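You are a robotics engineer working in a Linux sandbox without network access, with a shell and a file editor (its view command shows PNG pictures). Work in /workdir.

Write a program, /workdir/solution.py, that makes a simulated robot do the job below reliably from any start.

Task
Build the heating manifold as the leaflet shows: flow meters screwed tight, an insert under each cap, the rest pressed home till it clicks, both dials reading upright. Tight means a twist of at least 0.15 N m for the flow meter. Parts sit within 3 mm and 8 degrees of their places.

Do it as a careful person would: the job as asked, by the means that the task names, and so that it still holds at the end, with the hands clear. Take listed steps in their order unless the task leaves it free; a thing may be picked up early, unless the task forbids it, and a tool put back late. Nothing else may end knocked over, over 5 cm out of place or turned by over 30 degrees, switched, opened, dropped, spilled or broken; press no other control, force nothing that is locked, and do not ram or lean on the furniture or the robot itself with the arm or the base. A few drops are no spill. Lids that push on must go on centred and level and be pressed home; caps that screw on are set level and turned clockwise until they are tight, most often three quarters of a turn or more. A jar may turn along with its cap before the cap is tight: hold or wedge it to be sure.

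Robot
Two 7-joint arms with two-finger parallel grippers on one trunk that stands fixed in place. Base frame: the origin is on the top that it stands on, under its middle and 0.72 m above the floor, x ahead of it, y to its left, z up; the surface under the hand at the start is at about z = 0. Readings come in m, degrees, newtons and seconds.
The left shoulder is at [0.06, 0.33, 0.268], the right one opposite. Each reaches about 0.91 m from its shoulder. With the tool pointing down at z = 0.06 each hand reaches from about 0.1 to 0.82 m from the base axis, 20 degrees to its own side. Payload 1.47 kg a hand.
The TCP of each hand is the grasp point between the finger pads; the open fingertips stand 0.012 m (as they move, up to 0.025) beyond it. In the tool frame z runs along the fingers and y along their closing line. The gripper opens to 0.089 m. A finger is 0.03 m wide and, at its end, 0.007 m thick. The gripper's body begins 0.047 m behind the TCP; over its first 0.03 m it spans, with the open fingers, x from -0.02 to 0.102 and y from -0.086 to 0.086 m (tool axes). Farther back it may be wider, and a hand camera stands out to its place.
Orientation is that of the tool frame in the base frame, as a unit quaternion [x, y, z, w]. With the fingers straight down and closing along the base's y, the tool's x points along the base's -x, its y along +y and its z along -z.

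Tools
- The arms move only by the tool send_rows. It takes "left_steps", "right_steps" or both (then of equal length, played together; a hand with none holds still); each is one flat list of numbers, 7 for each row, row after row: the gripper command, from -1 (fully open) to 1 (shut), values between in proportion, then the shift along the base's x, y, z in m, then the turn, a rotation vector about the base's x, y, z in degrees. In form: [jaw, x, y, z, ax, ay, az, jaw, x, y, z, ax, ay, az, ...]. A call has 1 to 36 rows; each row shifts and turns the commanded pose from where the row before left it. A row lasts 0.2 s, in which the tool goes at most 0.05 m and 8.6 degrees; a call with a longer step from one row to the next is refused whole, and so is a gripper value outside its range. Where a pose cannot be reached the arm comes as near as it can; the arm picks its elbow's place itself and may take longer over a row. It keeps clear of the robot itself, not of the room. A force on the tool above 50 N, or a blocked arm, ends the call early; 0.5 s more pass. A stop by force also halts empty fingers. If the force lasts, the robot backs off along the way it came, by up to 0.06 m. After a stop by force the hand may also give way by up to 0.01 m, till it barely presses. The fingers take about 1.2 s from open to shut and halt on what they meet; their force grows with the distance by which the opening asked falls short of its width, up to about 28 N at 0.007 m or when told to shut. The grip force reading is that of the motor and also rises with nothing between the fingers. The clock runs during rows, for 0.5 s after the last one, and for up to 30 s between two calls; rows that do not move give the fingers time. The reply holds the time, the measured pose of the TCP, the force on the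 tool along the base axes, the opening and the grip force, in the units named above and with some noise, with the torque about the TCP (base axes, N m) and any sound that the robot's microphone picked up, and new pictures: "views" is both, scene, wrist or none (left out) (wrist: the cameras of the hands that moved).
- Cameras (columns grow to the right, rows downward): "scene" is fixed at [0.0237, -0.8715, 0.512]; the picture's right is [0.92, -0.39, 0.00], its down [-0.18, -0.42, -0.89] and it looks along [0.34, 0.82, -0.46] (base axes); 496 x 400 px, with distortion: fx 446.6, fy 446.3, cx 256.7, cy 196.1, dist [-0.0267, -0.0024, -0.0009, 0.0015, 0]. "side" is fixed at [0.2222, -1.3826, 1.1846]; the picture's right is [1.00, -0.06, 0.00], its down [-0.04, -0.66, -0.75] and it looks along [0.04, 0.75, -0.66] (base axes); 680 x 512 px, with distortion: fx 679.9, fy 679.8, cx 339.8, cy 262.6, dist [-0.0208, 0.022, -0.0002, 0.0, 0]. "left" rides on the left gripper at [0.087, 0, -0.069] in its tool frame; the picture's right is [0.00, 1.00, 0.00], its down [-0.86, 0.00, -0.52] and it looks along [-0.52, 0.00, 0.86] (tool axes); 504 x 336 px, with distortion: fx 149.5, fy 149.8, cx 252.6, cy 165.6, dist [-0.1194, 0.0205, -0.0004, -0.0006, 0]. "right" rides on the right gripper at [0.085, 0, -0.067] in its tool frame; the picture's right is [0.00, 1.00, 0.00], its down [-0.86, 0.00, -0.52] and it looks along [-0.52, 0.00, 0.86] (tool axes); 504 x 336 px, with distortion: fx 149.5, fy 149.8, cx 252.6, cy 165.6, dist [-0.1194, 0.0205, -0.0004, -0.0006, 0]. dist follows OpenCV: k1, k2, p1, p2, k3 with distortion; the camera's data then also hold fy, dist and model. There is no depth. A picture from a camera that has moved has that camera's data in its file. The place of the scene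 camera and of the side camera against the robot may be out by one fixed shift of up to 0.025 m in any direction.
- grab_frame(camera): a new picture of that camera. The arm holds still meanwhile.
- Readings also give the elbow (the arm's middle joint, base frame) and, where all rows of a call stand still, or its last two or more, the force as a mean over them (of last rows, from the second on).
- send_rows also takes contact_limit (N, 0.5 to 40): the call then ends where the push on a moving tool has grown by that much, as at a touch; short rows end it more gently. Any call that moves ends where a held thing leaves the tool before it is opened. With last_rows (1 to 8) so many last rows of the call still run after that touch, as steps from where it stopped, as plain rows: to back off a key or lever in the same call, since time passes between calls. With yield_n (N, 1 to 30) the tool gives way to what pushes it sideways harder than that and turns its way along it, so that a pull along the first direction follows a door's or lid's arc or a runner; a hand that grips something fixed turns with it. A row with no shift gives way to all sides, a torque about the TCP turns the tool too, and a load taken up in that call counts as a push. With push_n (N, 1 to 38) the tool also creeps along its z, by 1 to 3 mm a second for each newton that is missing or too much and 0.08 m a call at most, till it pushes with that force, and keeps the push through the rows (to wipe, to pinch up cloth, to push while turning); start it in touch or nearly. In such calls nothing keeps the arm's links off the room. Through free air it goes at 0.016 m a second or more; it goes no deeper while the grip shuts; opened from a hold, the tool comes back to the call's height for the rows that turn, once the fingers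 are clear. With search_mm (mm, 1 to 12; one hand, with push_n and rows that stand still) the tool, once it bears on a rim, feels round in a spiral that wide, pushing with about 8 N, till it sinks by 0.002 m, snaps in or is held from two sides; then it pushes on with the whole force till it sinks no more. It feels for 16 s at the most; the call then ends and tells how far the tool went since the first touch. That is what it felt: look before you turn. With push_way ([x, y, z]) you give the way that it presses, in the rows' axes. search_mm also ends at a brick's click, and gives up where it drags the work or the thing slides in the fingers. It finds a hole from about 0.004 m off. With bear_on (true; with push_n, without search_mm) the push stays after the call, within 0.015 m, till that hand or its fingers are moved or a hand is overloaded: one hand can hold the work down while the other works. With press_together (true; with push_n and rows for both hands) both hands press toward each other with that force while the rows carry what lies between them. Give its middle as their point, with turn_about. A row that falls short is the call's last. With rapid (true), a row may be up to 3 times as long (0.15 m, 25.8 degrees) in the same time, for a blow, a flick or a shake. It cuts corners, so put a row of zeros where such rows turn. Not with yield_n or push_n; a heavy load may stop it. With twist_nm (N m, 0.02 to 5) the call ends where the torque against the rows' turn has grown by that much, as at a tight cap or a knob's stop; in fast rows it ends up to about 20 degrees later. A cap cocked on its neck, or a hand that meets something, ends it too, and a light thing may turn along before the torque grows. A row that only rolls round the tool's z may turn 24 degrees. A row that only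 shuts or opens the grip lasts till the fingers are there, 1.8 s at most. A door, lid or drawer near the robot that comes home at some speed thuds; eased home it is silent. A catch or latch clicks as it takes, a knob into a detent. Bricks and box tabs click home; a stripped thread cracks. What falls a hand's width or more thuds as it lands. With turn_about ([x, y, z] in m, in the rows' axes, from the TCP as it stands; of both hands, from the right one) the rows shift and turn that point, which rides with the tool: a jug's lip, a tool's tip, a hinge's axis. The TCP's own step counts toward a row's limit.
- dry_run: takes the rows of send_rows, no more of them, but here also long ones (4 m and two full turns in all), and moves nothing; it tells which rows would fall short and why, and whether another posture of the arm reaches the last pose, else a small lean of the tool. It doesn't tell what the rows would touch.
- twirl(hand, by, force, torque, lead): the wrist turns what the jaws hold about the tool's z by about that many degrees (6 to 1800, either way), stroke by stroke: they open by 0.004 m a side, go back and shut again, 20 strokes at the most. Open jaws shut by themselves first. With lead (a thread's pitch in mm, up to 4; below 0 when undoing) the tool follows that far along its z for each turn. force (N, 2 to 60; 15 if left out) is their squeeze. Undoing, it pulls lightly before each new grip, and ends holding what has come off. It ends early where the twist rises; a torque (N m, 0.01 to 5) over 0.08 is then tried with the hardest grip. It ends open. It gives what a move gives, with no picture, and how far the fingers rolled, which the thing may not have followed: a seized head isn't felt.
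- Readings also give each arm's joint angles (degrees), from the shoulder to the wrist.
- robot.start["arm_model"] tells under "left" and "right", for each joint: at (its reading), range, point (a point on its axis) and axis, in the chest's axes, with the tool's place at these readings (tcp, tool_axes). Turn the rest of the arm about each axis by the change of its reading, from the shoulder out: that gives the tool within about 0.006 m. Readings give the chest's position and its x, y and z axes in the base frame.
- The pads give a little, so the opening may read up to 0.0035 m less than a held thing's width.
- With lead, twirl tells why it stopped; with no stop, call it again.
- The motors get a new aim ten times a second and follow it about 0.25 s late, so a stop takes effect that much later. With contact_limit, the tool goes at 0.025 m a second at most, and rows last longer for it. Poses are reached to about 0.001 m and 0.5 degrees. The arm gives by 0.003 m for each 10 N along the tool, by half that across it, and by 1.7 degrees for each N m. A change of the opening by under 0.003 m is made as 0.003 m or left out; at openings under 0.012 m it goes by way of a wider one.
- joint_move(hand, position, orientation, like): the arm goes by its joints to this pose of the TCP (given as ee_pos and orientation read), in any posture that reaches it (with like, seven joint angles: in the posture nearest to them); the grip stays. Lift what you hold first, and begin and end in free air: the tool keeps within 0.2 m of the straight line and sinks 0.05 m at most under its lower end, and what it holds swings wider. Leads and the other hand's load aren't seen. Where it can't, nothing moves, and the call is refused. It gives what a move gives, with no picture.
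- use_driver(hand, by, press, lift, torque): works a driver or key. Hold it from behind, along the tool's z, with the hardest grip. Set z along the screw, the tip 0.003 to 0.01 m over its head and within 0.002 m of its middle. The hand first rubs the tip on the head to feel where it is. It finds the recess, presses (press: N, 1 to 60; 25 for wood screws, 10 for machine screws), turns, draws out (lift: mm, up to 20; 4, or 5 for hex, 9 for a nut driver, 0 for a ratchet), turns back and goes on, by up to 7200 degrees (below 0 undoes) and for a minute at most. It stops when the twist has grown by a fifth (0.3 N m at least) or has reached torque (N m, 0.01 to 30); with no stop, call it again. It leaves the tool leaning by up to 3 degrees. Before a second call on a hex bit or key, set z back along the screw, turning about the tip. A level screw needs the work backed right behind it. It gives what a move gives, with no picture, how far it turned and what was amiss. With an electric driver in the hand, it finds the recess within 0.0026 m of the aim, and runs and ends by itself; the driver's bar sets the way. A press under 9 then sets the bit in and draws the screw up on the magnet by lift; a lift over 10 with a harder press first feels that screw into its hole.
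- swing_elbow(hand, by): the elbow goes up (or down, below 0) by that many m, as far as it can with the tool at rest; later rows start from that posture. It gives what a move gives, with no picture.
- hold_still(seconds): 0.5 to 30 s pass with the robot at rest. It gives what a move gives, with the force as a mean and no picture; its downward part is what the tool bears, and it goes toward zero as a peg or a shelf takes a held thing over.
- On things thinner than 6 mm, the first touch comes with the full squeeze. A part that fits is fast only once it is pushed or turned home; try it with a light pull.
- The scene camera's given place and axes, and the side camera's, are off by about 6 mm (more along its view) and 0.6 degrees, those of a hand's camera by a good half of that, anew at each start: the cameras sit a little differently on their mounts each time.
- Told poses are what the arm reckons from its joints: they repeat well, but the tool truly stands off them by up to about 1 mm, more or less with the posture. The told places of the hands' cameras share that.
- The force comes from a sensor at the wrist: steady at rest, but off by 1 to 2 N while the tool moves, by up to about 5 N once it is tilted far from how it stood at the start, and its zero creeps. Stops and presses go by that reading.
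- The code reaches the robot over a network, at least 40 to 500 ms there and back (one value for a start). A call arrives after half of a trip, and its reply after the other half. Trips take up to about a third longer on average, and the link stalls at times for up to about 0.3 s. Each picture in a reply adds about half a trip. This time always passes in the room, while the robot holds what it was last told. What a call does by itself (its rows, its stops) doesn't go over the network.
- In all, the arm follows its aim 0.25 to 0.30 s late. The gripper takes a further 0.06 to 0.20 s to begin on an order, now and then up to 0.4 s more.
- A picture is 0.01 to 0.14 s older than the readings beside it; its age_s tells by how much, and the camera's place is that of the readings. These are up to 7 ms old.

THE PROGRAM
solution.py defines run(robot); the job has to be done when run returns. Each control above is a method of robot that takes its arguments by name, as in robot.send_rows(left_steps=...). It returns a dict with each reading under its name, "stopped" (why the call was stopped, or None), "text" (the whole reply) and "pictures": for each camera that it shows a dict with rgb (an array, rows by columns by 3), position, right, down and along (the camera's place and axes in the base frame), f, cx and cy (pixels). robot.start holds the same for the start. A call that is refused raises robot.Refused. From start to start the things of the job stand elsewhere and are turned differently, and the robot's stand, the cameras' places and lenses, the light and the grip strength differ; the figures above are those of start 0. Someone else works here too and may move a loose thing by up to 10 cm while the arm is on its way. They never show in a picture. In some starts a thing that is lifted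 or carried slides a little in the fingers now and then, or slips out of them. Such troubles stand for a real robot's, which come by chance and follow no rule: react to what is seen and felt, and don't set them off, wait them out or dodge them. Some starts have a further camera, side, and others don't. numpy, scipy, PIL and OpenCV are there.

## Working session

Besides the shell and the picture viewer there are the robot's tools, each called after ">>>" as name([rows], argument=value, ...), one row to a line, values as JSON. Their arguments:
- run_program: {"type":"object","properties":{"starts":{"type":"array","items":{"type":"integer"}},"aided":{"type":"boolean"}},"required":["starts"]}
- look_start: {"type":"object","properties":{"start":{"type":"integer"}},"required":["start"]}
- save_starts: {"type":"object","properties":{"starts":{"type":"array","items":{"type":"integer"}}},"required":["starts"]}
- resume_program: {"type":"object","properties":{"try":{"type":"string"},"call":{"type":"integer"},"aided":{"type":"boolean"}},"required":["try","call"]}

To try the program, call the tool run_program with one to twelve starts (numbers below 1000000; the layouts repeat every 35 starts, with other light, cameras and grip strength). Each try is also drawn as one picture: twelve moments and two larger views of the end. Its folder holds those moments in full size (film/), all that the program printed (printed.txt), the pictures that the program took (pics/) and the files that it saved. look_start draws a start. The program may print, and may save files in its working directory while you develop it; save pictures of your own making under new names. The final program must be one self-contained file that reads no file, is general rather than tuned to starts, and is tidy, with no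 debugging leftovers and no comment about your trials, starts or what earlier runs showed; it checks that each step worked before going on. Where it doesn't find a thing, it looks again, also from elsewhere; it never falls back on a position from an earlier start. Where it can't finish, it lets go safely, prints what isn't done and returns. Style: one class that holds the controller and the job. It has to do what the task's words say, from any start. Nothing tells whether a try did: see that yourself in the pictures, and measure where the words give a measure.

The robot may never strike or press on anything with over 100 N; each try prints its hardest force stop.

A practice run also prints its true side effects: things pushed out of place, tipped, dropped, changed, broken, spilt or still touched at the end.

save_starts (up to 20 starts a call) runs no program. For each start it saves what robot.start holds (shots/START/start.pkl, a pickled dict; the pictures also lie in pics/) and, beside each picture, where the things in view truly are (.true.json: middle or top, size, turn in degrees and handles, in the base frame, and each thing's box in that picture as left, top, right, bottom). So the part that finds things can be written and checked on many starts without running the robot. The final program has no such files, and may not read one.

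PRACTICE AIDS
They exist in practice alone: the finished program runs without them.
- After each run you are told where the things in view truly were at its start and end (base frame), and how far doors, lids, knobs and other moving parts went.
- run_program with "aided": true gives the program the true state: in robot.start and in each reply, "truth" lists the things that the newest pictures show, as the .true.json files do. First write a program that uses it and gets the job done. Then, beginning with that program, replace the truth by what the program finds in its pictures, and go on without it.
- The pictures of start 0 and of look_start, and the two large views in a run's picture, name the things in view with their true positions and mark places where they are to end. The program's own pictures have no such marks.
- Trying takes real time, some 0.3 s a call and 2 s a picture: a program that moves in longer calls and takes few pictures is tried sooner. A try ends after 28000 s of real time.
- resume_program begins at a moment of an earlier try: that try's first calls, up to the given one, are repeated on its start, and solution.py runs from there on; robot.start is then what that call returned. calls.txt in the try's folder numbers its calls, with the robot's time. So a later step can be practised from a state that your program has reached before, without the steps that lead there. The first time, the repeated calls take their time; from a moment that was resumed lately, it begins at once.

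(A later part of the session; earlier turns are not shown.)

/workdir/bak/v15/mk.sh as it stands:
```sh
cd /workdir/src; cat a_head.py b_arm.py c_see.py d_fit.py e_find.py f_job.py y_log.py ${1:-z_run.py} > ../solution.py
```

```bash
cd /workdir/src; ls -la; cat mk.sh fin.sh; wc -l *.py
```

```text
total 496
drwxr-xr-x 2 agent agent  4096 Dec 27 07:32 .
drwxr-xr-x 9 agent agent  4096 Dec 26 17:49 ..
-rw-r--r-- 1 agent agent 13899 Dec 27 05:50 a_head.py
-rw-r--r-- 1 agent agent 17154 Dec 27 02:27 b_arm.py
-rw-r--r-- 1 agent agent  2237 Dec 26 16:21 blue.pkl
-rw-r--r-- 1 agent agent  8036 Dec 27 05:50 c_see.py
-rw-r--r-- 1 agent agent  3029 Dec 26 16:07 cal.pkl
-rw-r--r-- 1 agent agent  6920 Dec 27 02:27 d_fit.py
-rw-r--r-- 1 agent agent  1599 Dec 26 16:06 dev.py
-rw-r--r-- 1 agent agent   960 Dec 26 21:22 dr.py
-rw-r--r-- 1 agent agent 10356 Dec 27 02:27 e_find.py
-rw-r--r-- 1 agent agent 10812 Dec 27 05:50 e_stray.py
-rw-r--r-- 1 agent agent   257 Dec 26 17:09 ed.py
-rw-r--r-- 1 agent agent 35510 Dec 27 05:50 f_job.py
-rw-r--r-- 1 agent agent   730 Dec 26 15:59 fake.py
-rw-r--r-- 1 agent agent   130 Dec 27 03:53 fin.sh
-rw-r--r-- 1 agent agent  2808 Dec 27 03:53 hv.py
-rwxr-xr-x 1 agent agent   356 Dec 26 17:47 lg.sh
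-rw-r--r-- 1 agent agent  1890 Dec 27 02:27 lint.py
-rw-r--r-- 1 agent agent  3079 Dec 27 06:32 log.txt
-rw-r--r-- 1 agent agent   129 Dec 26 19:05 mk.sh
-rw-r--r-- 1 agent agent  1044 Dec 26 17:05 mkset.py
-rw-r--r-- 1 agent agent   773 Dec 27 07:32 rs.sh
-rw-r--r-- 1 agent agent   315 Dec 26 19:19 sm.sh
-rw-r--r-- 1 agent agent   587 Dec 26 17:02 t1.py
-rw-r--r-- 1 agent agent  1116 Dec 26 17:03 t2.py
-rw-r--r-- 1 agent agent  1052 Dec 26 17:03 t3.py
-rw-r--r-- 1 agent agent  1591 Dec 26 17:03 t4.py
-rw-r--r-- 1 agent agent   771 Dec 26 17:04 t5.py
-rw-r--r-- 1 agent agent  2962 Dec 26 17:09 t6.py
-rw-r--r-- 1 agent agent   922 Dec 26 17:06 t7.py
-rw-r--r-- 1 agent agent   357 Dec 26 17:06 t8.py
-rw-r--r-- 1 agent agent  1192 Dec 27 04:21 t_106.py
-rw-r--r-- 1 agent agent  1123 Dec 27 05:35 t_127.py
-rw-r--r-- 1 agent agent   421 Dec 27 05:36 t_127b.py
-rw-r--r-- 1 agent agent   328 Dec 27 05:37 t_127c.py
-rw-r--r-- 1 agent agent   699 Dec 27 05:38 t_127d.py
-rw-r--r-- 1 agent agent   424 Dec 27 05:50 t_127e.py
-rw-r--r-- 1 agent agent  1093 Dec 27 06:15 t_127f.py
-rw-r--r-- 1 agent agent   951 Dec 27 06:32 t_127g.py
-rw-r--r-- 1 agent agent   976 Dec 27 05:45 t_34.py
-rw-r--r-- 1 agent agent  1509 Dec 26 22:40 t_arm.py
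-rw-r--r-- 1 agent agent  1649 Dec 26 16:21 t_blue.py
-rw-r--r-- 1 agent agent  1404 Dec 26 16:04 t_cal.py
-rw-r--r-- 1 agent agent  1630 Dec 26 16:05 t_cal2.py
-rw-r--r-- 1 agent agent   921 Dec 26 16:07 t_cal3.py
-rw-r--r-- 1 agent agent   861 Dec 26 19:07 t_col.py
-rw-r--r-- 1 agent agent  1373 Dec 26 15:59 t_dbg.py
-rw-r--r-- 1 agent agent  1221 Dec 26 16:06 t_det.py
-rw-r--r-- 1 agent agent   692 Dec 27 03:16 t_dial.py
-rw-r--r-- 1 agent agent   419 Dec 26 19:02 t_dr.py
-rw-r--r-- 1 agent agent  1187 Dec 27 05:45 t_edge.py
-rw-r--r-- 1 agent agent  1200 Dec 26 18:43 t_err.py
-rw-r--r-- 1 agent agent   353 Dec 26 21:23 t_ev.py
-rw-r--r-- 1 agent agent   402 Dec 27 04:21 t_ev2.py
-rw-r--r-- 1 agent agent   766 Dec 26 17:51 t_fit.py
-rw-r--r-- 1 agent agent   451 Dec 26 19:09 t_fp.py
-rw-r--r-- 1 agent agent   768 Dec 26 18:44 t_gone.py
-rw-r--r-- 1 agent agent   532 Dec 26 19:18 t_head.py
-rw-r--r-- 1 agent agent   480 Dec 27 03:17 t_hold.py
-rw-r--r-- 1 agent agent  1067 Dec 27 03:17 t_hold2.py
-rw-r--r-- 1 agent agent   947 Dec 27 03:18 t_hold3.py
-rw-r--r-- 1 agent agent  1197 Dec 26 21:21 t_hull.py
-rw-r--r-- 1 agent agent   674 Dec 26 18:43 t_ins.py
-rw-r--r-- 1 agent agent   988 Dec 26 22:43 t_leg.py
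-rw-r--r-- 1 agent agent   611 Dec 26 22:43 t_leg2.py
-rw-r--r-- 1 agent agent   585 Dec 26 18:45 t_low.py
-rw-r--r-- 1 agent agent   507 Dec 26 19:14 t_mk.py
-rw-r--r-- 1 agent agent   732 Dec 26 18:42 t_near.py
-rw-r--r-- 1 agent agent  1966 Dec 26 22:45 t_nr.py
-rw-r--r-- 1 agent agent  1017 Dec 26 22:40 t_off.py
-rw-r--r-- 1 agent agent   792 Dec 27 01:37 t_out.py
-rw-r--r-- 1 agent agent   311 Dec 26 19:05 t_ov.py
-rw-r--r-- 1 agent agent   439 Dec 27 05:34 t_pat.py
-rw-r--r-- 1 agent agent   481 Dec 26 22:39 t_pic.py
-rw-r--r-- 1 agent agent  1976 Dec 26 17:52 t_plan.py
-rw-r--r-- 1 agent agent   626 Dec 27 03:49 t_pr.py
-rw-r--r-- 1 agent agent   232 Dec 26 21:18 t_raw.py
-rw-r--r-- 1 agent agent  1703 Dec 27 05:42 t_res.py
-rw-r--r-- 1 agent agent  2410 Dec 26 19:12 t_scene.py
-rw-r--r-- 1 agent agent  1689 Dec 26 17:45 t_self.py
-rw-r--r-- 1 agent agent   621 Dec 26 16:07 t_show.py
-rw-r--r-- 1 agent agent  2149 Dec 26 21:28 t_st.py
-rw-r--r-- 1 agent agent  1970 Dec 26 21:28 t_sv.py
-rw-r--r-- 1 agent agent  3905 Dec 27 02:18 t_syn.py
-rw-r--r-- 1 agent agent  2153 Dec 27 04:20 t_ver.py
-rw-r--r-- 1 agent agent   448 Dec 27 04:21 t_ver2.py
-rw-r--r-- 1 agent agent   710 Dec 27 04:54 t_ver3.py
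-rw-r--r-- 1 agent agent   785 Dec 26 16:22 t_way.py
-rw-r--r-- 1 agent agent   452 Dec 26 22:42 t_wd.py
-rw-r--r-- 1 agent agent   842 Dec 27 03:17 t_yaw.py
-rw-r--r-- 1 agent agent  1815 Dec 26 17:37 y_log.py
-rw-r--r-- 1 agent agent  2457 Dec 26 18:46 z_drop.py
-rw-r--r-- 1 agent agent  1242 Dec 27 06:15 z_edge.py
-rw-r--r-- 1 agent agent  1503 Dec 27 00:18 z_flip.py
-rw-r--r-- 1 agent agent   728 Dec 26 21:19 z_hull.py
-rw-r--r-- 1 agent agent   396 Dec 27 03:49 z_letgo.py
-rw-r--r-- 1 agent agent  1425 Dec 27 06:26 z_res.py
-rw-r--r-- 1 agent agent    51 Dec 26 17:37 z_run.py
-rw-r--r-- 1 agent agent  1183 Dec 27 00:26 z_slip.py
-rw-r--r-- 1 agent agent  1542 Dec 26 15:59 z_survey.py
-rw-r--r-- 1 agent agent   519 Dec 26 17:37 z_test.py
-rw-r--r-- 1 agent agent   572 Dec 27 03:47 z_turn.py
cd /workdir/src; cat a_head.py b_arm.py c_see.py d_fit.py e_find.py e_stray.py f_job.py y_log.py ${1:-z_run.py} > ../solution.py
cd /workdir/src; cat a_head.py b_arm.py c_see.py d_fit.py e_find.py e_stray.py f_job.py z_run.py | grep -v '#D$' > ../solution.py
   236 a_head.py
   312 b_arm.py
   138 c_see.py
   114 d_fit.py
    31 dev.py
    18 dr.py
   163 e_find.py
   173 e_stray.py
     4 ed.py
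   645 f_job.py
    13 fake.py
    44 hv.py
    29 lint.py
    17 mkset.py
    13 t1.py
    21 t2.py
    19 t3.py
    26 t4.py
    16 t5.py
    52 t6.py
    17 t7.py
     7 t8.py
    19 t_106.py
    19 t_127.py
     8 t_127b.py
     6 t_127c.py
    12 t_127d.py
     4 t_127e.py
    16 t_127f.py
    12 t_127g.py
    13 t_34.py
    21 t_arm.py
    22 t_blue.py
    17 t_cal.py
    28 t_cal2.py
    16 t_cal3.py
    12 t_col.py
    24 t_dbg.py
    19 t_det.py
    12 t_dial.py
     8 t_dr.py
    20 t_edge.py
    23 t_err.py
     7 t_ev.py
     8 t_ev2.py
    16 t_fit.py
     8 t_fp.py
    12 t_gone.py
     9 t_head.py
     8 t_hold.py
    17 t_hold2.py
    16 t_hold3.py
    16 t_hull.py
    14 t_ins.py
    19 t_leg.py
    12 t_leg2.py
    10 t_low.py
     8 t_mk.py
    16 t_near.py
    28 t_nr.py
    18 t_off.py
    16 t_out.py
     9 t_ov.py
    10 t_pat.py
     8 t_pic.py
    26 t_plan.py
    12 t_pr.py
     7 t_raw.py
    25 t_res.py
    35 t_scene.py
    26 t_self.py
    11 t_show.py
    31 t_st.py
    27 t_sv.py
    46 t_syn.py
    33 t_ver.py
     8 t_ver2.py
    14 t_ver3.py
    14 t_way.py
     9 t_wd.py
    14 t_yaw.py
    20 y_log.py
    36 z_drop.py
    21 z_edge.py
    28 z_flip.py
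    12 z_hull.py
     9 z_letgo.py
    13 z_res.py
     4 z_run.py
    20 z_slip.py
    28 z_survey.py
    14 z_test.py
     9 z_turn.py
  3276 total
```

```bash
cd /workdir/src; cat f_job.py
```

```text
    # ---------------------------------------------------------------- planning grasps

    @staticmethod
    def cheapest(options):
        return min(options, key=lambda option: option.cost, default=None)

    def grasp(self, grip, yaw, lean=0, offset=0.0):
        """The tool's pose on an upright part, with the part's axis this far along the fingers' width."""
        pose, tip = self.pose(yaw=yaw, pitch=180 + lean), self.fingertip(grip.width)
        pose[:3, 3] = -pose[:3, :3] @ (offset, 0, tip - 0.006)
        corners = self.apply(pose, [(-FINGER_HALF, 0, tip), (FINGER_HALF, 0, tip)])
        return self.shifted(pose, UP * (grip.tip - corners[:, 2].min()))

    def styles(self, grips):
        """The ways to lean and shift these grips so that the fingers still cover enough, the plainest first."""
        styles = []
        for grip in grips:
            for lean, offset in product(range(-grip.lean, grip.lean + 1, 15), grip.offsets):
                edge = self.apply(self.grasp(grip, 0, lean, offset), (offset, 0, self.fingertip(grip.width)))
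                if grip.top - edge[2] > 0.0042:
                    price = 1.5 * abs(lean) + 4000 * (abs(offset) - abs(grip.offsets[0])) + 20 * grips.index(grip)
                    styles.append(Record(grip=grip, lean=lean, offset=offset, price=price))
        return sorted(styles, key=lambda style: style.price)

    def station(self, hand, pose, width, room, load=np.zeros((0, 4)), least_lift=0.055):
        """How an arm gets straight down to a pose from free air above it, and at what cost; None where it can't."""
        tool = self.tool_balls(width)
        placed = self.moved_balls(pose, tool)
        shaft = [placed[FINGER_BALLS:] + (0, 0, lift, 0.008) for lift in np.arange(0.04, 0.21 - pose[2, 3], 0.04)]
        gaps = self.gaps(room, np.concatenate([placed] + shaft)).min(0)
        if gaps.min() < 0.0005:
            return None
        crowding = ((np.maximum(0.008 - gaps, 0) / 0.001) ** 2).sum()
        hover = self.free_above(pose, np.r_[tool, load], room, least_lift)
        joints, cost = self.postures(hand, pose)
        options = []
        for flipped in (False, True):
            family = np.flatnonzero((np.abs(joints[:, 4]) > 90) == flipped)
            if not len(family):
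                continue
            best = family[cost[family].argmin()]
            above = self.posture_near(hand, hover, joints[best])
            if above is None or np.abs(above - joints[best]).max() > 45:
                continue
            balls = self.arm_balls(hand, [joints[best], above])
            gap = min(self.gaps(room, balls[:, :12], False).min(), self.gaps(room, balls[:, 12:]).min())
            if gap > 0.008:
                effort = cost[best] + 30 * flipped + 0.3 * np.abs(above - joints[best]).max()
                options.append(Record(hand=hand, pose=pose, hover=hover, joints=above, width=width,
                                      cost=crowding + effort + 1000 * max(0.03 - gap, 0)))
        return self.cheapest(options)

    def free_above(self, pose, balls, room, least_lift):
        """The lowest pose straight above this one at which the gripper is well clear of everything."""
        for lift in np.arange(least_lift, 0.13, 0.01):
            if self.gaps(room, self.moved_balls(self.shifted(pose, lift * UP), balls), False)[:, :-3].min() > 0.012:
                break
        return self.shifted(pose, lift * UP)

    def place_options(self, hand, job, part, hold, grip):
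        """The stations at which a hand that holds a part like this can seat it."""
        room, turns = self.room(hand, part), job.turns or np.array(ALL_ROUND) - self.yaw(job.seat @ np.linalg.inv(hold))
        poses = [job.seat @ self.pose(yaw=turn, pitch=job.tilt) @ np.linalg.inv(hold) for turn in turns]
        stations = [self.station(hand, pose, grip.width + 0.009, room, self.part_balls(part, hold), job.travel + 0.02)
                    for pose in poses]
        return [self.burden(station, job.failures) for station in stations if station]

    def burden(self, station, failures):
        """Makes a station dearer for each like one that has failed."""
        for hand, pose in failures:
            if hand == station.hand:
                same_way = pose[:3, 2] @ station.pose[:3, 2] > 0.99 and pose[:3, 0] @ station.pose[:3, 0] > 0.5
                station.cost += 15 + 60 * same_way + 300 * self.alike(pose, station.pose, 0.02, 10)
        return station

    def pick_options(self, hand, part, style):
        """The stations at which a hand can take a part in this style."""
        room = self.room(hand, part)
        stand = part.pose if part.kind == 'handle' else self.pose(*part.pose[:3, 3])
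        for yaw in style.grip.yaws:
            pose = stand @ self.grasp(style.grip, yaw, style.lean, style.offset)
            for spare, price in ((0.012, 0), (0.007, 60)):
                station = self.station(hand, pose, style.grip.width + spare, room)
                if station:
                    there = self.alike(self.tool(hand), station.hover, 0.015, 8)
                    station.cost += style.price + price + 25 * (hand != self.active) + 15 * (not there) \
                        + 0.05 * np.linalg.norm(station.joints - self.joints(hand))
                    yield Record(**vars(self.burden(station, part.failures)), part=part, grip=style.grip, there=there)
                    break

    def plan_pick(self, job, parts):
        """The best grasp on one of these parts, among those that can also seat it."""
        best = None
        for style in self.styles([GRIPS[job.kind]] + BLADE_GRIPS * (job.kind == 'handle' and not job.fitting)):
            if best and style.price > best.cost - 25:
                break
            for hand in MIRROR:
                places = None
                for part in parts:
                    if self.reach(hand, part.pose[:2, 3]) > 0.72 + 0.004 * abs(style.lean):
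                        continue
                    for plan in self.pick_options(hand, part, style):
                        if best and plan.cost > best.cost:
                            continue
                        if places is None or job.kind in KEYED:
                            hold = np.linalg.inv(plan.pose) @ part.pose
                            places = self.place_options(hand, job, part, hold, style.grip)
                        plan.cost += min((place.cost + 0.05 * np.linalg.norm(place.joints - plan.joints)
                                          for place in places), default=np.inf)
                        if plan.cost < (best.cost if best else np.inf):
                            best = plan
                            best.style = (style.grip.width, round(self.yaw(plan.pose)), style.lean, style.offset)  #D
        return best

    @staticmethod
    def skin(shape):
        """Points spread all over a thing."""
        return np.concatenate([np.linspace(piece.points, np.roll(piece.points, len(piece.points) // step, 0), 12)
                               for piece in shape for step in (2, 4)], 1).reshape(-1, 3)

    def pinches(self, points, offsets):
        """The offsets and depths at which the pads take these points, with the span that they close on and how much
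        of that span lies on their very edges, from where a part is squeezed out."""
        x, y, z = points.T
        for offset, depth in product(offsets, (0.008, 0.004, 0.001)):
            inside = np.minimum(FINGER_HALF - np.abs(x + offset), depth - z)
            sure, near = y[inside > 0.003], y[inside > -0.001]
            if len(sure) and np.ptp(sure) > max(np.ptp(near) - 0.008, 0.004):
                yield offset, depth, (near.min(), near.max()), np.ptp(near) - np.ptp(sure)

    def rescue_grasps(self, part, job):
        """The ways to hold a fallen part that keep the gripper off the bench, both here and at a job's tilt."""
        height = self.lying_height(part.shape, part.tilt)
        now, then = self.lying(part.shape, 0, 0, height, 0, part.tilt), self.pose(z=job.seat[2, 3], pitch=job.tilt)
        yaws, leans, offsets = (0, 180), range(-75, 76, 15), (*OFFSETS, -0.014, 0.014, -0.018, 0.018)
        if abs(job.tilt - part.tilt) < 1 and not self.stands_round(part):  # any grip will do, also close along a bar
            yaws = np.array(ALL_ROUND) + self.yaw(self.manifold) - self.yaw(part.pose)
            leans, offsets = (0, -8, 8, -15, 15, -30, 30, -45, 45), np.linspace(-0.03, 0.03, 25)
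        skin, grasps = self.skin(part.shape), []
        for yaw, lean in product(yaws, leans):
            seen = np.linalg.inv(self.pose(0, 0, height, yaw, 180 + lean)) @ now
            for offset, depth, span, brink in self.pinches(self.apply(seen, skin), offsets):
                grip = Record(width=span[1] - span[0])
                closed = grip.width if yaw % 180 == 0 else min(GRIPS[part.kind].width, grip.width)
                hold = self.pose(offset, -np.mean(span), self.fingertip(closed) - depth) @ seen
                balls, tools = self.tool_balls(closed), [pose @ np.linalg.inv(hold) for pose in (now, then)]
                gaps = np.array([(self.apply(tool, balls[:, :3])[:, 2] - balls[:, 3]).min() for tool in tools])
                if gaps.min() > 0.0008:
                    price = 150 * sum(1 + tool[2, 2] for tool in tools) + 3000 * abs(offset) - 7000 * depth \
                        + 8000 * np.maximum(0.004 - gaps, 0).sum() + min(abs((yaw + 90) % 180 - 90), 45) + 30000 * brink
                    grasps.append(Record(grip=grip, hold=hold, price=price))
                    grasps[-1].style = (round(yaw), lean, offset, depth)  #D
                    grasps[-1].brink = brink  #D
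        return sorted(grasps, key=lambda grasp: grasp.price)

    @staticmethod
    def stands_round(part):
        """Whether a part looks the same from all sides."""
        return part.tilt % 180 == 0 and part.kind != 'handle'

    def plan_rescue(self, part, tilt):
        """The best grasp on a fallen part with which a hand can lay it on a free spot at this tilt."""
        middle, plans = self.apply(part.pose, part.shape[0].points.mean(0)), []
        headings = range(0, 360, 30) if self.stands_round(part) else [self.yaw(part.pose)]
        rooms = {hand: self.room(hand, part) for hand in MIRROR}
        jobs = {hand: list(self.free_spots(part, tilt, hand)) for hand in MIRROR}
        for grasp, hand in product(self.rescue_grasps(part, jobs[self.active][0]), MIRROR):
            if len(plans) >= 8:
                break
            poses = [self.lying(part.shape, *middle, yaw, part.tilt) @ np.linalg.inv(grasp.hold) for yaw in headings]
            picks = [self.station(hand, pose, grasp.grip.width + 0.01, rooms[hand]) for pose in poses]
            pick = self.cheapest(self.burden(pick, part.failures) for pick in picks if pick)
            for job in jobs[hand] if pick else []:
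                places = self.place_options(hand, job, part, grasp.hold, grasp.grip)
                if places:
                    pick.cost += grasp.price + min(place.cost for place in places)
                    plans.append(Record(**vars(pick), **vars(grasp), part=part, job=job))
                    break
        return self.cheapest(plans)

    def plan_next_rescue(self, part):
        """The plan that lays a fallen part on a free spot as upright as one grip allows."""
        # A part without a stem rights itself from a tilt near one in which it can lie.
        slants = (0,) if KINDS[part.kind].rest else (0, 25, 45)
        rests = [rest for rest in KINDS[part.kind].tilts if rest < part.tilt - 20]
        tilts = [rest + slant for rest in rests for slant in slants[:2 + rest // 90]] + [part.tilt]
        return next(filter(None, (self.plan_rescue(part, tilt) for tilt in tilts)), None)

    def way_out(self, hand, part):
        """The sideways shift after which a gripped part rises clear of the manifold."""
        columns = np.array(self.columns(self.steel_shape(), self.manifold))
        outline = self.apply(part.pose, np.concatenate([piece.points for piece in part.shape])) + 0.009 * UP
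        room, tool = self.room(hand, part), self.moved_balls(self.tool(hand), self.tool_balls(self.opening(hand)))
        best, least = np.zeros(3), min(self.gaps(room, tool).min(), 0.002) - 0.0005
        for distance in np.arange(0.002, 0.03, 0.002):
            gap = self.column_gaps(columns, outline + best).min()
            if gap > (0.002 if KINDS[part.kind].rest else 0.007):
                break
            for shift in distance * self.turn(2, ALL_ROUND)[:, :, 0]:
                wider = self.column_gaps(columns, outline + shift).min()
                if wider > gap and self.gaps(room, tool + (*shift[:2], 0.002, 0)).min() > least:
                    best, gap = shift, wider
        return best

    # ---------------------------------------------------------------- the job

    def locate(self, overviews):
        """Takes close views of the manifold that these views show; tells whether the cameras calibrate on it."""
        for view in overviews:
            self.note_bench(view)
        self.manifold, views = self.spot_manifold(overviews), []
        if self.manifold is None:
            return False
        for hand in MIRROR:
            self.take_over(hand)
            own = []
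            for y, height in ((-0.22, 0.2), (-0.05, 0.135), (0.05, 0.15), (0.22, 0.2)):
                own += filter(None, [self.look_at(hand, self.apply(self.manifold, (0, y, 0)), height, own[-2:])])
            views += own
        for view in views:
            self.note_bench(view)
        if not views or self.calibrate(views) < 0.6:
            self.manifold, self.mount = None, {hand: np.zeros(6) for hand in MIRROR}
            return False
        for view in views:
            self.notice(view)
        return True

    def survey(self):
        """Finds the manifold, from other places too if the first pictures don't show it."""
        for hand in MIRROR:
            self.set_jaws(hand, FULL_OPENING)
        overviews = [self.first_views[hand] for hand in MIRROR]
        for y in (0.15, -0.15, 0.35, -0.35):
            if self.locate(overviews):
                return
            self.take_over('left' if y > 0 else 'right')
            view = self.look_at(self.active, (0.3, y, 0), 0.33)
            overviews = overviews[-1:] + ([view] if view else [])
        raise RuntimeError('the manifold was not found')

    def search(self, job, height=0.2):
        """Looks over the bench until all the parts that this job and its like still need are found."""
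        needed = sum(not other.done for other in self.jobs if (other.kind, other.colour) == (job.kind, job.colour))
        side = 1 if job.kind in ('flow meter', 'valve insert') else -1
        for x, y in SEARCH_SPOTS:
            if len(self.loose(job)) >= needed:
                return
            view = self.view_of(self.apply(self.manifold, (x, side * y, 0)), height)
            if view:
                self.notice(view)
< truncated lines 252-362 >
...'s pose with the part seated."""
        part = self.held
        for _ in range(3):
            options = self.holds(hand, part.grip) and self.place_options(hand, job, part, part.hold, part.grip)
            if not options:
                break
            plan = min(options, key=lambda place: place.cost + 0.05 * np.linalg.norm(place.joints - self.joints(hand)))
            self.log('place', job.kind, job.seat[:3, 3], round(plan.cost), plan.joints)  #D
            job.failures.append((hand, plan.pose))
            if not self.travel(hand, plan.joints, plan.hover) or not self.holds(hand, part.grip):
                continue
            if not part.astray:
                self.check_hold(hand)
            seat = job.seat
            if job.kind not in KEYED or not job.fitting:
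                seat = self.pose(*seat[:3, 3], self.yaw(self.tool(hand) @ part.hold), job.tilt)
            home = seat @ np.linalg.inv(part.hold)
            if self.alike(home, plan.pose, 0.02, 8):
                return plan, home
        return None, None

    def feed(self, hand, job, home):
        """Lowers the held part into its place, feeling for the hole at a rim; gives how far short it stops."""
        def short():
            return self.tool(hand)[2, 3] - home[2, 3] - job.catch

        self.glide(hand, [self.shifted(home, UP * (job.catch - 0.001))], 0.002, contact_limit=4)
        if not job.travel:
            return 0
        if short() > 0.0025:
            self.rows(hand, np.zeros((2, 6)), push_n=10, search_mm=3 + len(job.failures[:4]), push_way=[0, 0, -1])
        return short()

    def press(self, hand, job, idle):
        """Presses the held part ever harder till it clicks, else tries it with a light pull; tells whether it sits."""
        for force in (12, 18, 24, 30, 36, 36) if job.kind in CLICKING else (8,):
            if not self.clicked:
                self.bear(hand, force, idle)
        self.log('pressed', self.force(hand) - idle, self.clicked)  #D
        self.bear(hand, 0, idle)
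        if self.clicked or job.kind not in CLICKING:
            return True
        self.bear(hand, -6, idle)
        fast = self.force(hand)[2] - idle[2] < -4
        self.log('PULLED', self.force(hand) - idle)  #D
        self.bear(hand, 0, idle)
        return fast

    def seat(self, hand, job, home):
        """Feeds the held part in and presses it home, with a new grip if it sticks half way; tells whether it sits."""
        grip, idle, self.clicked = self.held.grip, self.force(hand), False
        for last in (False, True):
            short = self.feed(hand, job, home)
            if not self.holds(hand, grip):
                break
            if short <= min(0.5 * (job.travel - job.catch), 0.005) and (not job.fitting or self.press(hand, job, idle)):
                return True
            if last or short + job.catch > job.travel - 0.006:
                break
            self.log('REGRIP', short)  #D
            self.set_jaws(hand, grip.width + 0.009)
            self.glide(hand, [self.shifted(home, UP * (job.catch + np.clip(short, 0, 0.003)))], 0.005, True)
            self.set_jaws(hand, 0)
        return False

    def install(self, job):
        """Carries the held part to its place, seats it and lets go of it; tells whether all that worked."""
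        hand, part = self.active, self.held
        plan, home = self.carry(hand, job)
        if plan is None:
            return False
        mouth = self.shifted(home, UP * (job.travel + 0.005))
        self.glide(hand, [self.shifted(mouth, 0.01 * UP), mouth], 0.005, True, contact_limit=6)
        if not (self.holds(hand, part.grip) and self.seat(hand, job, home)):
            self.log('NOT SEATED', (self.tool(hand) - home)[:3, 3] * 1000)  #D
            self.take_view(hand)  #D
            self.check(Record(kind=part.kind, pose=self.tool(hand) @ part.hold), 'stuck')  #D
            self.glide(hand, [self.shifted(self.tool(hand), UP * (plan.hover[2, 3] - self.tool(hand)[2, 3]))], 0.012)
            return False
        self.log('seated', (self.tool(hand) - home)[:3, 3] * 1000)  #D
        self.set_jaws(hand, plan.width)
        self.held, part.fitted, part.pose = None, job.fitting, home @ part.hold
        job.done = not (job.fitting and job.kind == 'flow meter') or self.tighten(hand, part)
        self.glide(hand, [self.free_above(self.tool(hand), self.carried_balls(hand), self.room(hand), 0.055)])
        seen = self.measure(self.take_view(hand), part.kind, part.colour, part.pose, self.cover(part), True)  #D
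        self.log('fitted', seen and ((seen.pose - part.pose)[:3, 3] * 1000, round(seen.share, 2), seen.count, round(self.yaw(seen.pose), 1)))  #D
        self.check(part, 'fitted')  #D
        if job.fitting and job.kind in KEYED:
            job.done = self.points_right(hand, job, part)
        return True

    def points_right(self, hand, job, part):
        """Looks whether a fitted dial or handle is at its place and points the way that the leaflet shows."""
        seen = self.measure(self.take_view(hand), part.kind, part.colour, job.seat, self.cover(part), True)
        return seen is not None and self.alike(seen.pose, job.seat, 0.008, MOST_TURN)

    def tighten(self, hand, part):
        """Screws in the flow meter between the open fingers, and tells whether it came tight."""
        stand = self.pose(*part.pose[:3, 3] + KINDS[part.kind].catch * UP)
        self.glide(hand, [stand @ self.grasp(part.grip, self.yaw(self.tool(hand)))], 0.005, True)
        turned, tight = 0, False
        for _ in range(4):
            reply = self.call('twirl', hand=hand, by=1800, torque=TIGHT, lead=THREAD_PITCH)
            self.jaw[hand] = 1 - 2 * self.opening(hand) / FULL_OPENING
            turned += reply.get('fingers rolled', 0)
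            tight = 'twist' in str(reply['stopped']) and turned > 0.8 * THREAD_TURN
            if tight or turned > 1.8 * THREAD_TURN:
                break
        self.log('TIGHT' if tight else 'NOT TIGHT', turned)  #D
        return tight

    def laying_job(self, part, pose):
        """A job that only sets a part down in about this pose, on the bench or in the hole of its block."""
        rest = KINDS[part.kind].rest
        travel = BLOCK_TOP - rest if rest and not part.astray and abs(pose[2, 3] - rest) < 0.001 else 0
        turns = (0, -30, 30) if part.kind == 'handle' or pose[2, 2] < 0.98 else None
        return Record(kind=part.kind, colour=part.colour, seat=self.pose(*pose[:3, 3], self.yaw(pose)),
                      tilt=self.pitch(pose), turns=turns, travel=travel, catch=0 if travel else -0.005, failures=[],
                      fitting=False, done=False)

    def free_spots(self, part, tilt=0, hand=None):
        """Jobs that lay a part on a free piece of the bench, the handiest first, for one hand if that is given."""
        spots = self.plane(np.arange(-0.1, 0.09, 0.02), np.arange(-0.5, 0.5, 0.02), 0).reshape(-1, 3)
        spots = self.apply(self.manifold, spots)
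        frame = self.columns([self.box('grey', (-BAR, BAR), (VENT_SOCKET, SPINDLE), (0, 0.01))], self.manifold)
        gaps = self.column_gaps(np.r_[self.room(self.active, part).columns, BASES, frame], spots).min(1)
        gaps = np.min([gaps, self.leaflet_gaps(spots), self.left_edge - spots[:, 1] - 0.05], axis=0)
        merit = np.minimum(gaps, 0.1 if part.astray else 0.07) - 0.1 * np.linalg.norm(spots - part.pose[:3, 3], axis=1)
        if hand:
            merit -= [0.4 * max(self.reach(hand, spot) - 0.65, 0) for spot in spots]
        # A fallen part may drop the last bit, unless it is to stand on its stem.
        height = self.lying_height(part.shape, tilt) + 0.004 * (part.astray and (tilt > 0 or not KINDS[part.kind].rest))
        for _ in range(3):
            spot = spots[merit.argmax()]
            merit[np.linalg.norm(spots - spot, axis=1) < 0.1] = -1
            yield self.laying_job(part, self.lying(part.shape, *spot[:2], height, 0, tilt))

    def put_down(self):
        """Sets the held part back where it was taken, or else on a free spot, or at the worst right where it is."""
        part = self.held
        self.log('PUT DOWN', part.kind)  #D
        for job in [self.laying_job(part, part.pose), *self.free_spots(part, part.tilt, self.active)]:
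            if not self.still_held() or self.install(job):
                break
        if self.still_held():
            self.let_go()
        self.doubt(part)

    def let_go(self):
        """Lowers the held part till it touches whatever lies below the hand, and leaves it there."""
        hand, start = self.active, self.tool(self.active)
        self.log('LET GO', self.held.kind)  #D
        self.glide(hand, [self.shifted(start, -start[2, 3] * UP)], 0.005, contact_limit=4)
        self.set_jaws(hand, self.opening(hand) + 0.012)
        self.held, self.fallen = None, start[:3, 3] * (1, 1, 0)
        self.glide(hand, [start], 0.012)

    def doubt(self, part):
        """Notes that a part has to be found anew, since it may lie in any way."""
        self.forget(part)
        if self.fallen is None:
            self.fallen = part.pose[:3, 3] * (1, 1, 0)

    def still_held(self):
        """Whether a part is in the hand; where one has slipped out, the spot below the hand is noted."""
        part, hand = self.held, self.active
        if part and not self.holds(hand, part.grip) and self.opening(hand) > 0.002:  # it is caught by another piece
            self.log('SHIFTED', part.kind, self.opening(hand))  #D
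            part.astray, part.grip = True, Record(width=self.opening(hand) + 0.001)
            part.hold = self.shifted(part.hold, -0.012 * self.tool(hand)[2, :3])
        elif part and not self.holds(hand, part.grip):
            self.log('LOST', self.held.kind)  #D
            self.take_view(self.active)  #D
            self.log('TRUTH', [(t['name'], t['centre'], t['tilt']) for t in self.truth or [] if self.held.kind in t['name']])  #D
            self.forget(part)
            self.held, self.fallen = None, self.tool(hand)[:3, 3] * (1, 1, 0)
        return self.held is not None

    def rescue(self, part):
        """Lays a fallen part on a free spot, as upright as one grip allows; tells whether there was a grip to try."""
        plan = self.plan_next_rescue(part)
        if plan is None:
            self.log('NO RESCUE')  #D
            return False
        self.log('RESCUE', plan.hand, round(part.tilt), round(plan.job.tilt), plan.style, round(plan.cost), plan.job.seat[:3, 3], plan.joints)  #D
        self.take_over(plan.hand)
        self.set_jaws(plan.hand, plan.width)
        if not self.travel(plan.hand, plan.joints, plan.hover):
            part.failures.append((plan.hand, plan.pose))
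        elif self.take(plan) and self.still_held() and not self.install(plan.job):
            self.put_down()
        return True

    def recover(self, job):
        """Finds a job's part that has fallen, and stands it up where it can be taken."""
        failures = []
        for _ in range(8):
            spot, self.fallen = job.seat[:3, 3] * (1, 1, 0) if self.fallen is None else self.fallen, None
            part = self.find_stray(job.kind, job.colour, spot)
            if part is None:
                self.log('NOT FOUND')  #D
                return
            self.check(part, 'FOUND')  #D
            self.parts.append(part)
            part.failures = failures
            if part.tilt == 0 and self.plan_pick(job, [part]):
                part.astray, part.failures = False, []
                return
            if not self.rescue(part):
                return
            self.doubt(part)

    def room_when_fitted(self, job):
        """The parts as they will stand when a job's turn has come."""
        earlier = self.jobs[:next(i for i, other in enumerate(self.jobs) if other is job)]
        fitted = [Record(shape=self.shape(other.kind, other.colour), pose=other.seat, fitted=True) for other in earlier]
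        return [part for part in self.loose() if part.kind == job.kind] + fitted

    def make_room(self, job):
        """Lays a job's part aside where the parts fitted before it would hem it in."""
        self.search(job)
        present, self.parts = self.parts, self.room_when_fitted(job)
        plan = self.plan_pick(job, self.loose(job))
        self.parts = present
        cost = plan.cost if plan else np.inf
        if not self.loose(job) or cost < HEMMED_IN:
            return
        for aside in self.free_spots(self.loose(job)[0]):
            plan = self.plan_pick(aside, self.loose(job))
            self.log('ASIDE', job.colour, cost, plan and plan.cost)  #D
            if plan and plan.cost < min(cost - 30, 2 * HEMMED_IN) and self.carry_out(aside, 3):
                for part in self.loose(job):
                    part.failures.clear()
                return

    def carry_out(self, job, tries=6):
        """Fetches a part and seats it, trying anew after a miss; tells whether it has been set in its place."""
        for attempt in range(tries):
            self.search(job, (0.2, 0.16, 0.26)[attempt % 3])
            if not self.loose(job) and attempt > 0:
                self.recover(job)
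                if not self.loose(job):
                    break
            if not self.fetch(job):
                continue
            for _ in range(2):
                if self.still_held() and not self.held.astray and self.install(job):
                    return True
            if self.still_held():
                self.put_down()
            if self.fallen is not None:
                self.recover(job)
        return False

    def build(self):
        """Does the jobs in the leaflet's order, and then tries once more those that are left."""
        self.survey()
        for job in self.jobs:
            job.seat = self.manifold @ job.seat
        # A handle may have to be laid aside at the start, once the ports are filled, and when its own turn has come.
        handles = [job for job in self.jobs if job.kind == 'handle']
        stages = [next(job for job in self.jobs if job.kind == kind) for kind in ('flow meter', 'air vent')]
        for job in 2 * self.jobs:
            if job.placed or job.after and not job.after.done:
                continue
            for handle in handles:
                if not handle.placed and any(job is due for due in (*stages, handle)):
                    self.make_room(handle)
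            self.log('JOB', job.kind, job.colour)  #D
            job.placed = self.carry_out(job)

    def run(self):
        """Does the whole job, takes the hands clear and names what is left undone."""
        try:
            self.build()
        except (RuntimeError, ValueError, self.robot.Refused) as trouble:
            print('Stopped:', trouble)
            if self.held:
                self.put_down()
        if self.active:
            self.park(self.active)
        for job in self.jobs:
            if not job.done:
                print('Not done:', job.name)
```

```bash
cd /workdir/src; sed -n 248,366p f_job.py
```

```text
                return
            view = self.view_of(self.apply(self.manifold, (x, side * y, 0)), height)
            if view:
                self.notice(view)

    def view_of(self, spot, height, unlike=(), share=0):
        """A view of a spot by the hand that gets there best."""
        def awkward(hand):
            reach = self.reach(hand, spot)
            return max(reach - 0.6, 0.2 - reach, 0) + 0.02 * (hand != self.active)

        views = (self.look_at(hand, spot, height, unlike, share) for hand in sorted(MIRROR, key=awkward))
        return next(filter(None, views), None)

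    def holds(self, hand, grip):
        return -0.005 < self.opening(hand) - grip.width < 0.003

    def approach(self, job):
        """Brings a hand above a part for the job and measures the part from there; gives the grasp's plan."""
        plan = self.plan_pick(job, self.loose(job))
        for _ in range(5):
            if plan is None:
                return None
            hand, part = plan.hand, plan.part
            self.log('plan', hand, part.kind, part.pose[:3, 3], plan.style, round(plan.cost), plan.joints)  #D
            self.take_over(hand)
            self.set_jaws(hand, plan.width)
            if self.travel(hand, plan.joints, plan.hover):
                view = self.take_view(hand)
                self.notice(view)
                self.check(part, 'hover')  #D
                if part.view is view:
                    width, plan = plan.width, self.plan_pick(job, [part])
                    if plan and plan.there and plan.width == width:
                        return plan
                    continue
                if part.failures:
                    self.forget(part)
            part.failures.append((hand, plan.pose))
            plan = self.plan_pick(job, self.loose(job))
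        return None

    def still_there(self, hand, part):
        """Looks at a part between the open fingers: whether it is where it was, and if so, where exactly."""
        view, cover = self.take_view(hand), self.cover()
        seen = self.measure(view, part.kind, part.colour, part.pose, cover, True)
        if seen is None:
            return bool(part.failures) or self.shown(view, part, cover) < 0.6
        self.log('low', (seen.pose - part.pose)[:3, 3] @ view.tool[:3, :3] * 1000, seen.share, seen.count, self.yaw(seen.pose))  #D
        self.check(seen, 'low')  #D
        shift = self.difference(seen.pose, part.pose)[0]
        if np.linalg.norm(shift) > 0.005:
            return False
        part.pose = self.shifted(seen.pose, shift / 2)
        return True

    def fetch(self, job):
        """Picks up a part for the job, and tells whether a hand holds it."""
        plan = self.approach(job)
        if plan and not self.take(plan):
            self.notice(self.take_view(plan.hand))
        return self.held is not None

    def take(self, plan):
        """Goes down from above a part, grips it and raises it into free air; tells whether that worked."""
        hand, part = plan.hand, plan.part
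        above = self.shifted(plan.pose, UP * (self.tool(hand)[2, 3] - plan.pose[2, 3]))
        down = self.glide(hand, [above, plan.pose], 0.005, True, contact_limit=6)
        ready = down and (part.astray or self.still_there(hand, part))
        part.failures.append((hand, plan.pose))
        if ready:
            self.set_jaws(hand, 0)
            part.grip = Record(width=max(self.opening(hand) + 0.001, 0.008)) if part.astray else plan.grip
            if self.holds(hand, part.grip):
                part.hold = plan.hold if part.astray else np.linalg.inv(self.tool(hand)) @ part.pose
                self.lift(hand, part)
                return True
            self.set_jaws(hand, plan.width)
        self.log('MISSED')  #D
        self.glide(hand, [above], 0.012)
        return False

    def lift(self, hand, part):
        """Raises a gripped part into free air."""
        part.hold[1, 3] *= part.astray
        aside = self.shifted(self.tool(hand), self.way_out(hand, part) + 0.002 * UP)
        self.held = part
        self.glide(hand, [aside, self.free_above(aside, self.carried_balls(hand), self.room(hand), 0.04)], 0.012)

    def check_hold(self, hand):
        """Measures how far the part has slid down or tipped between the fingers, and how a dial has turned."""
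        part, view = self.held, self.take_view(hand)
        start, across = view.tool @ part.hold, view.tool[:3, 1]
        pads = view.tool @ self.pose(z=self.fingertip(part.grip.width) - 0.006)

        def pose_of(numbers):
            tipped = pads @ self.pose(pitch=tilt + numbers[2]) @ np.linalg.inv(pads) @ start
            return self.shifted(tipped, numbers[0] * across + numbers[1] * UP)

        self.check(Record(kind=part.kind, pose=start), 'held')  #D
        best, seen, pose = 0.55, start, start
        for tilt in (0, -20, 20, -40, 40, -60, 60) if part.kind == 'handle' else (0,):
            spread = (0.001, 0.004, 6.0 * (part.kind == 'handle'))
            numbers, share, _ = self.fit([view], part.shape, pose_of, spread, None, (6, 4, 3, 2, 1.5, 1.5))
            self.log('hold', tilt, numbers * (1000, 1000, 1), share)  #D
            if share > best:
                best, seen = share, pose_of(numbers)
                pose = pose_of((0, min(numbers[1], 0), numbers[2] * (abs(tilt + numbers[2]) > 4)))
            if best > 0.8:
                break
        turn = self.dial_turn(view, seen) if part.kind == 'thermometer' else 0
        part.hold = np.linalg.inv(view.tool) @ pose @ self.pose(yaw=turn)

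    def carry(self, hand, job):
        """Brings the held part above its place; gives the station there and the tool's pose with the part seated."""
        part = self.held
        for _ in range(3):
            options = self.holds(hand, part.grip) and self.place_options(hand, job, part, part.hold, part.grip)
            if not options:
```

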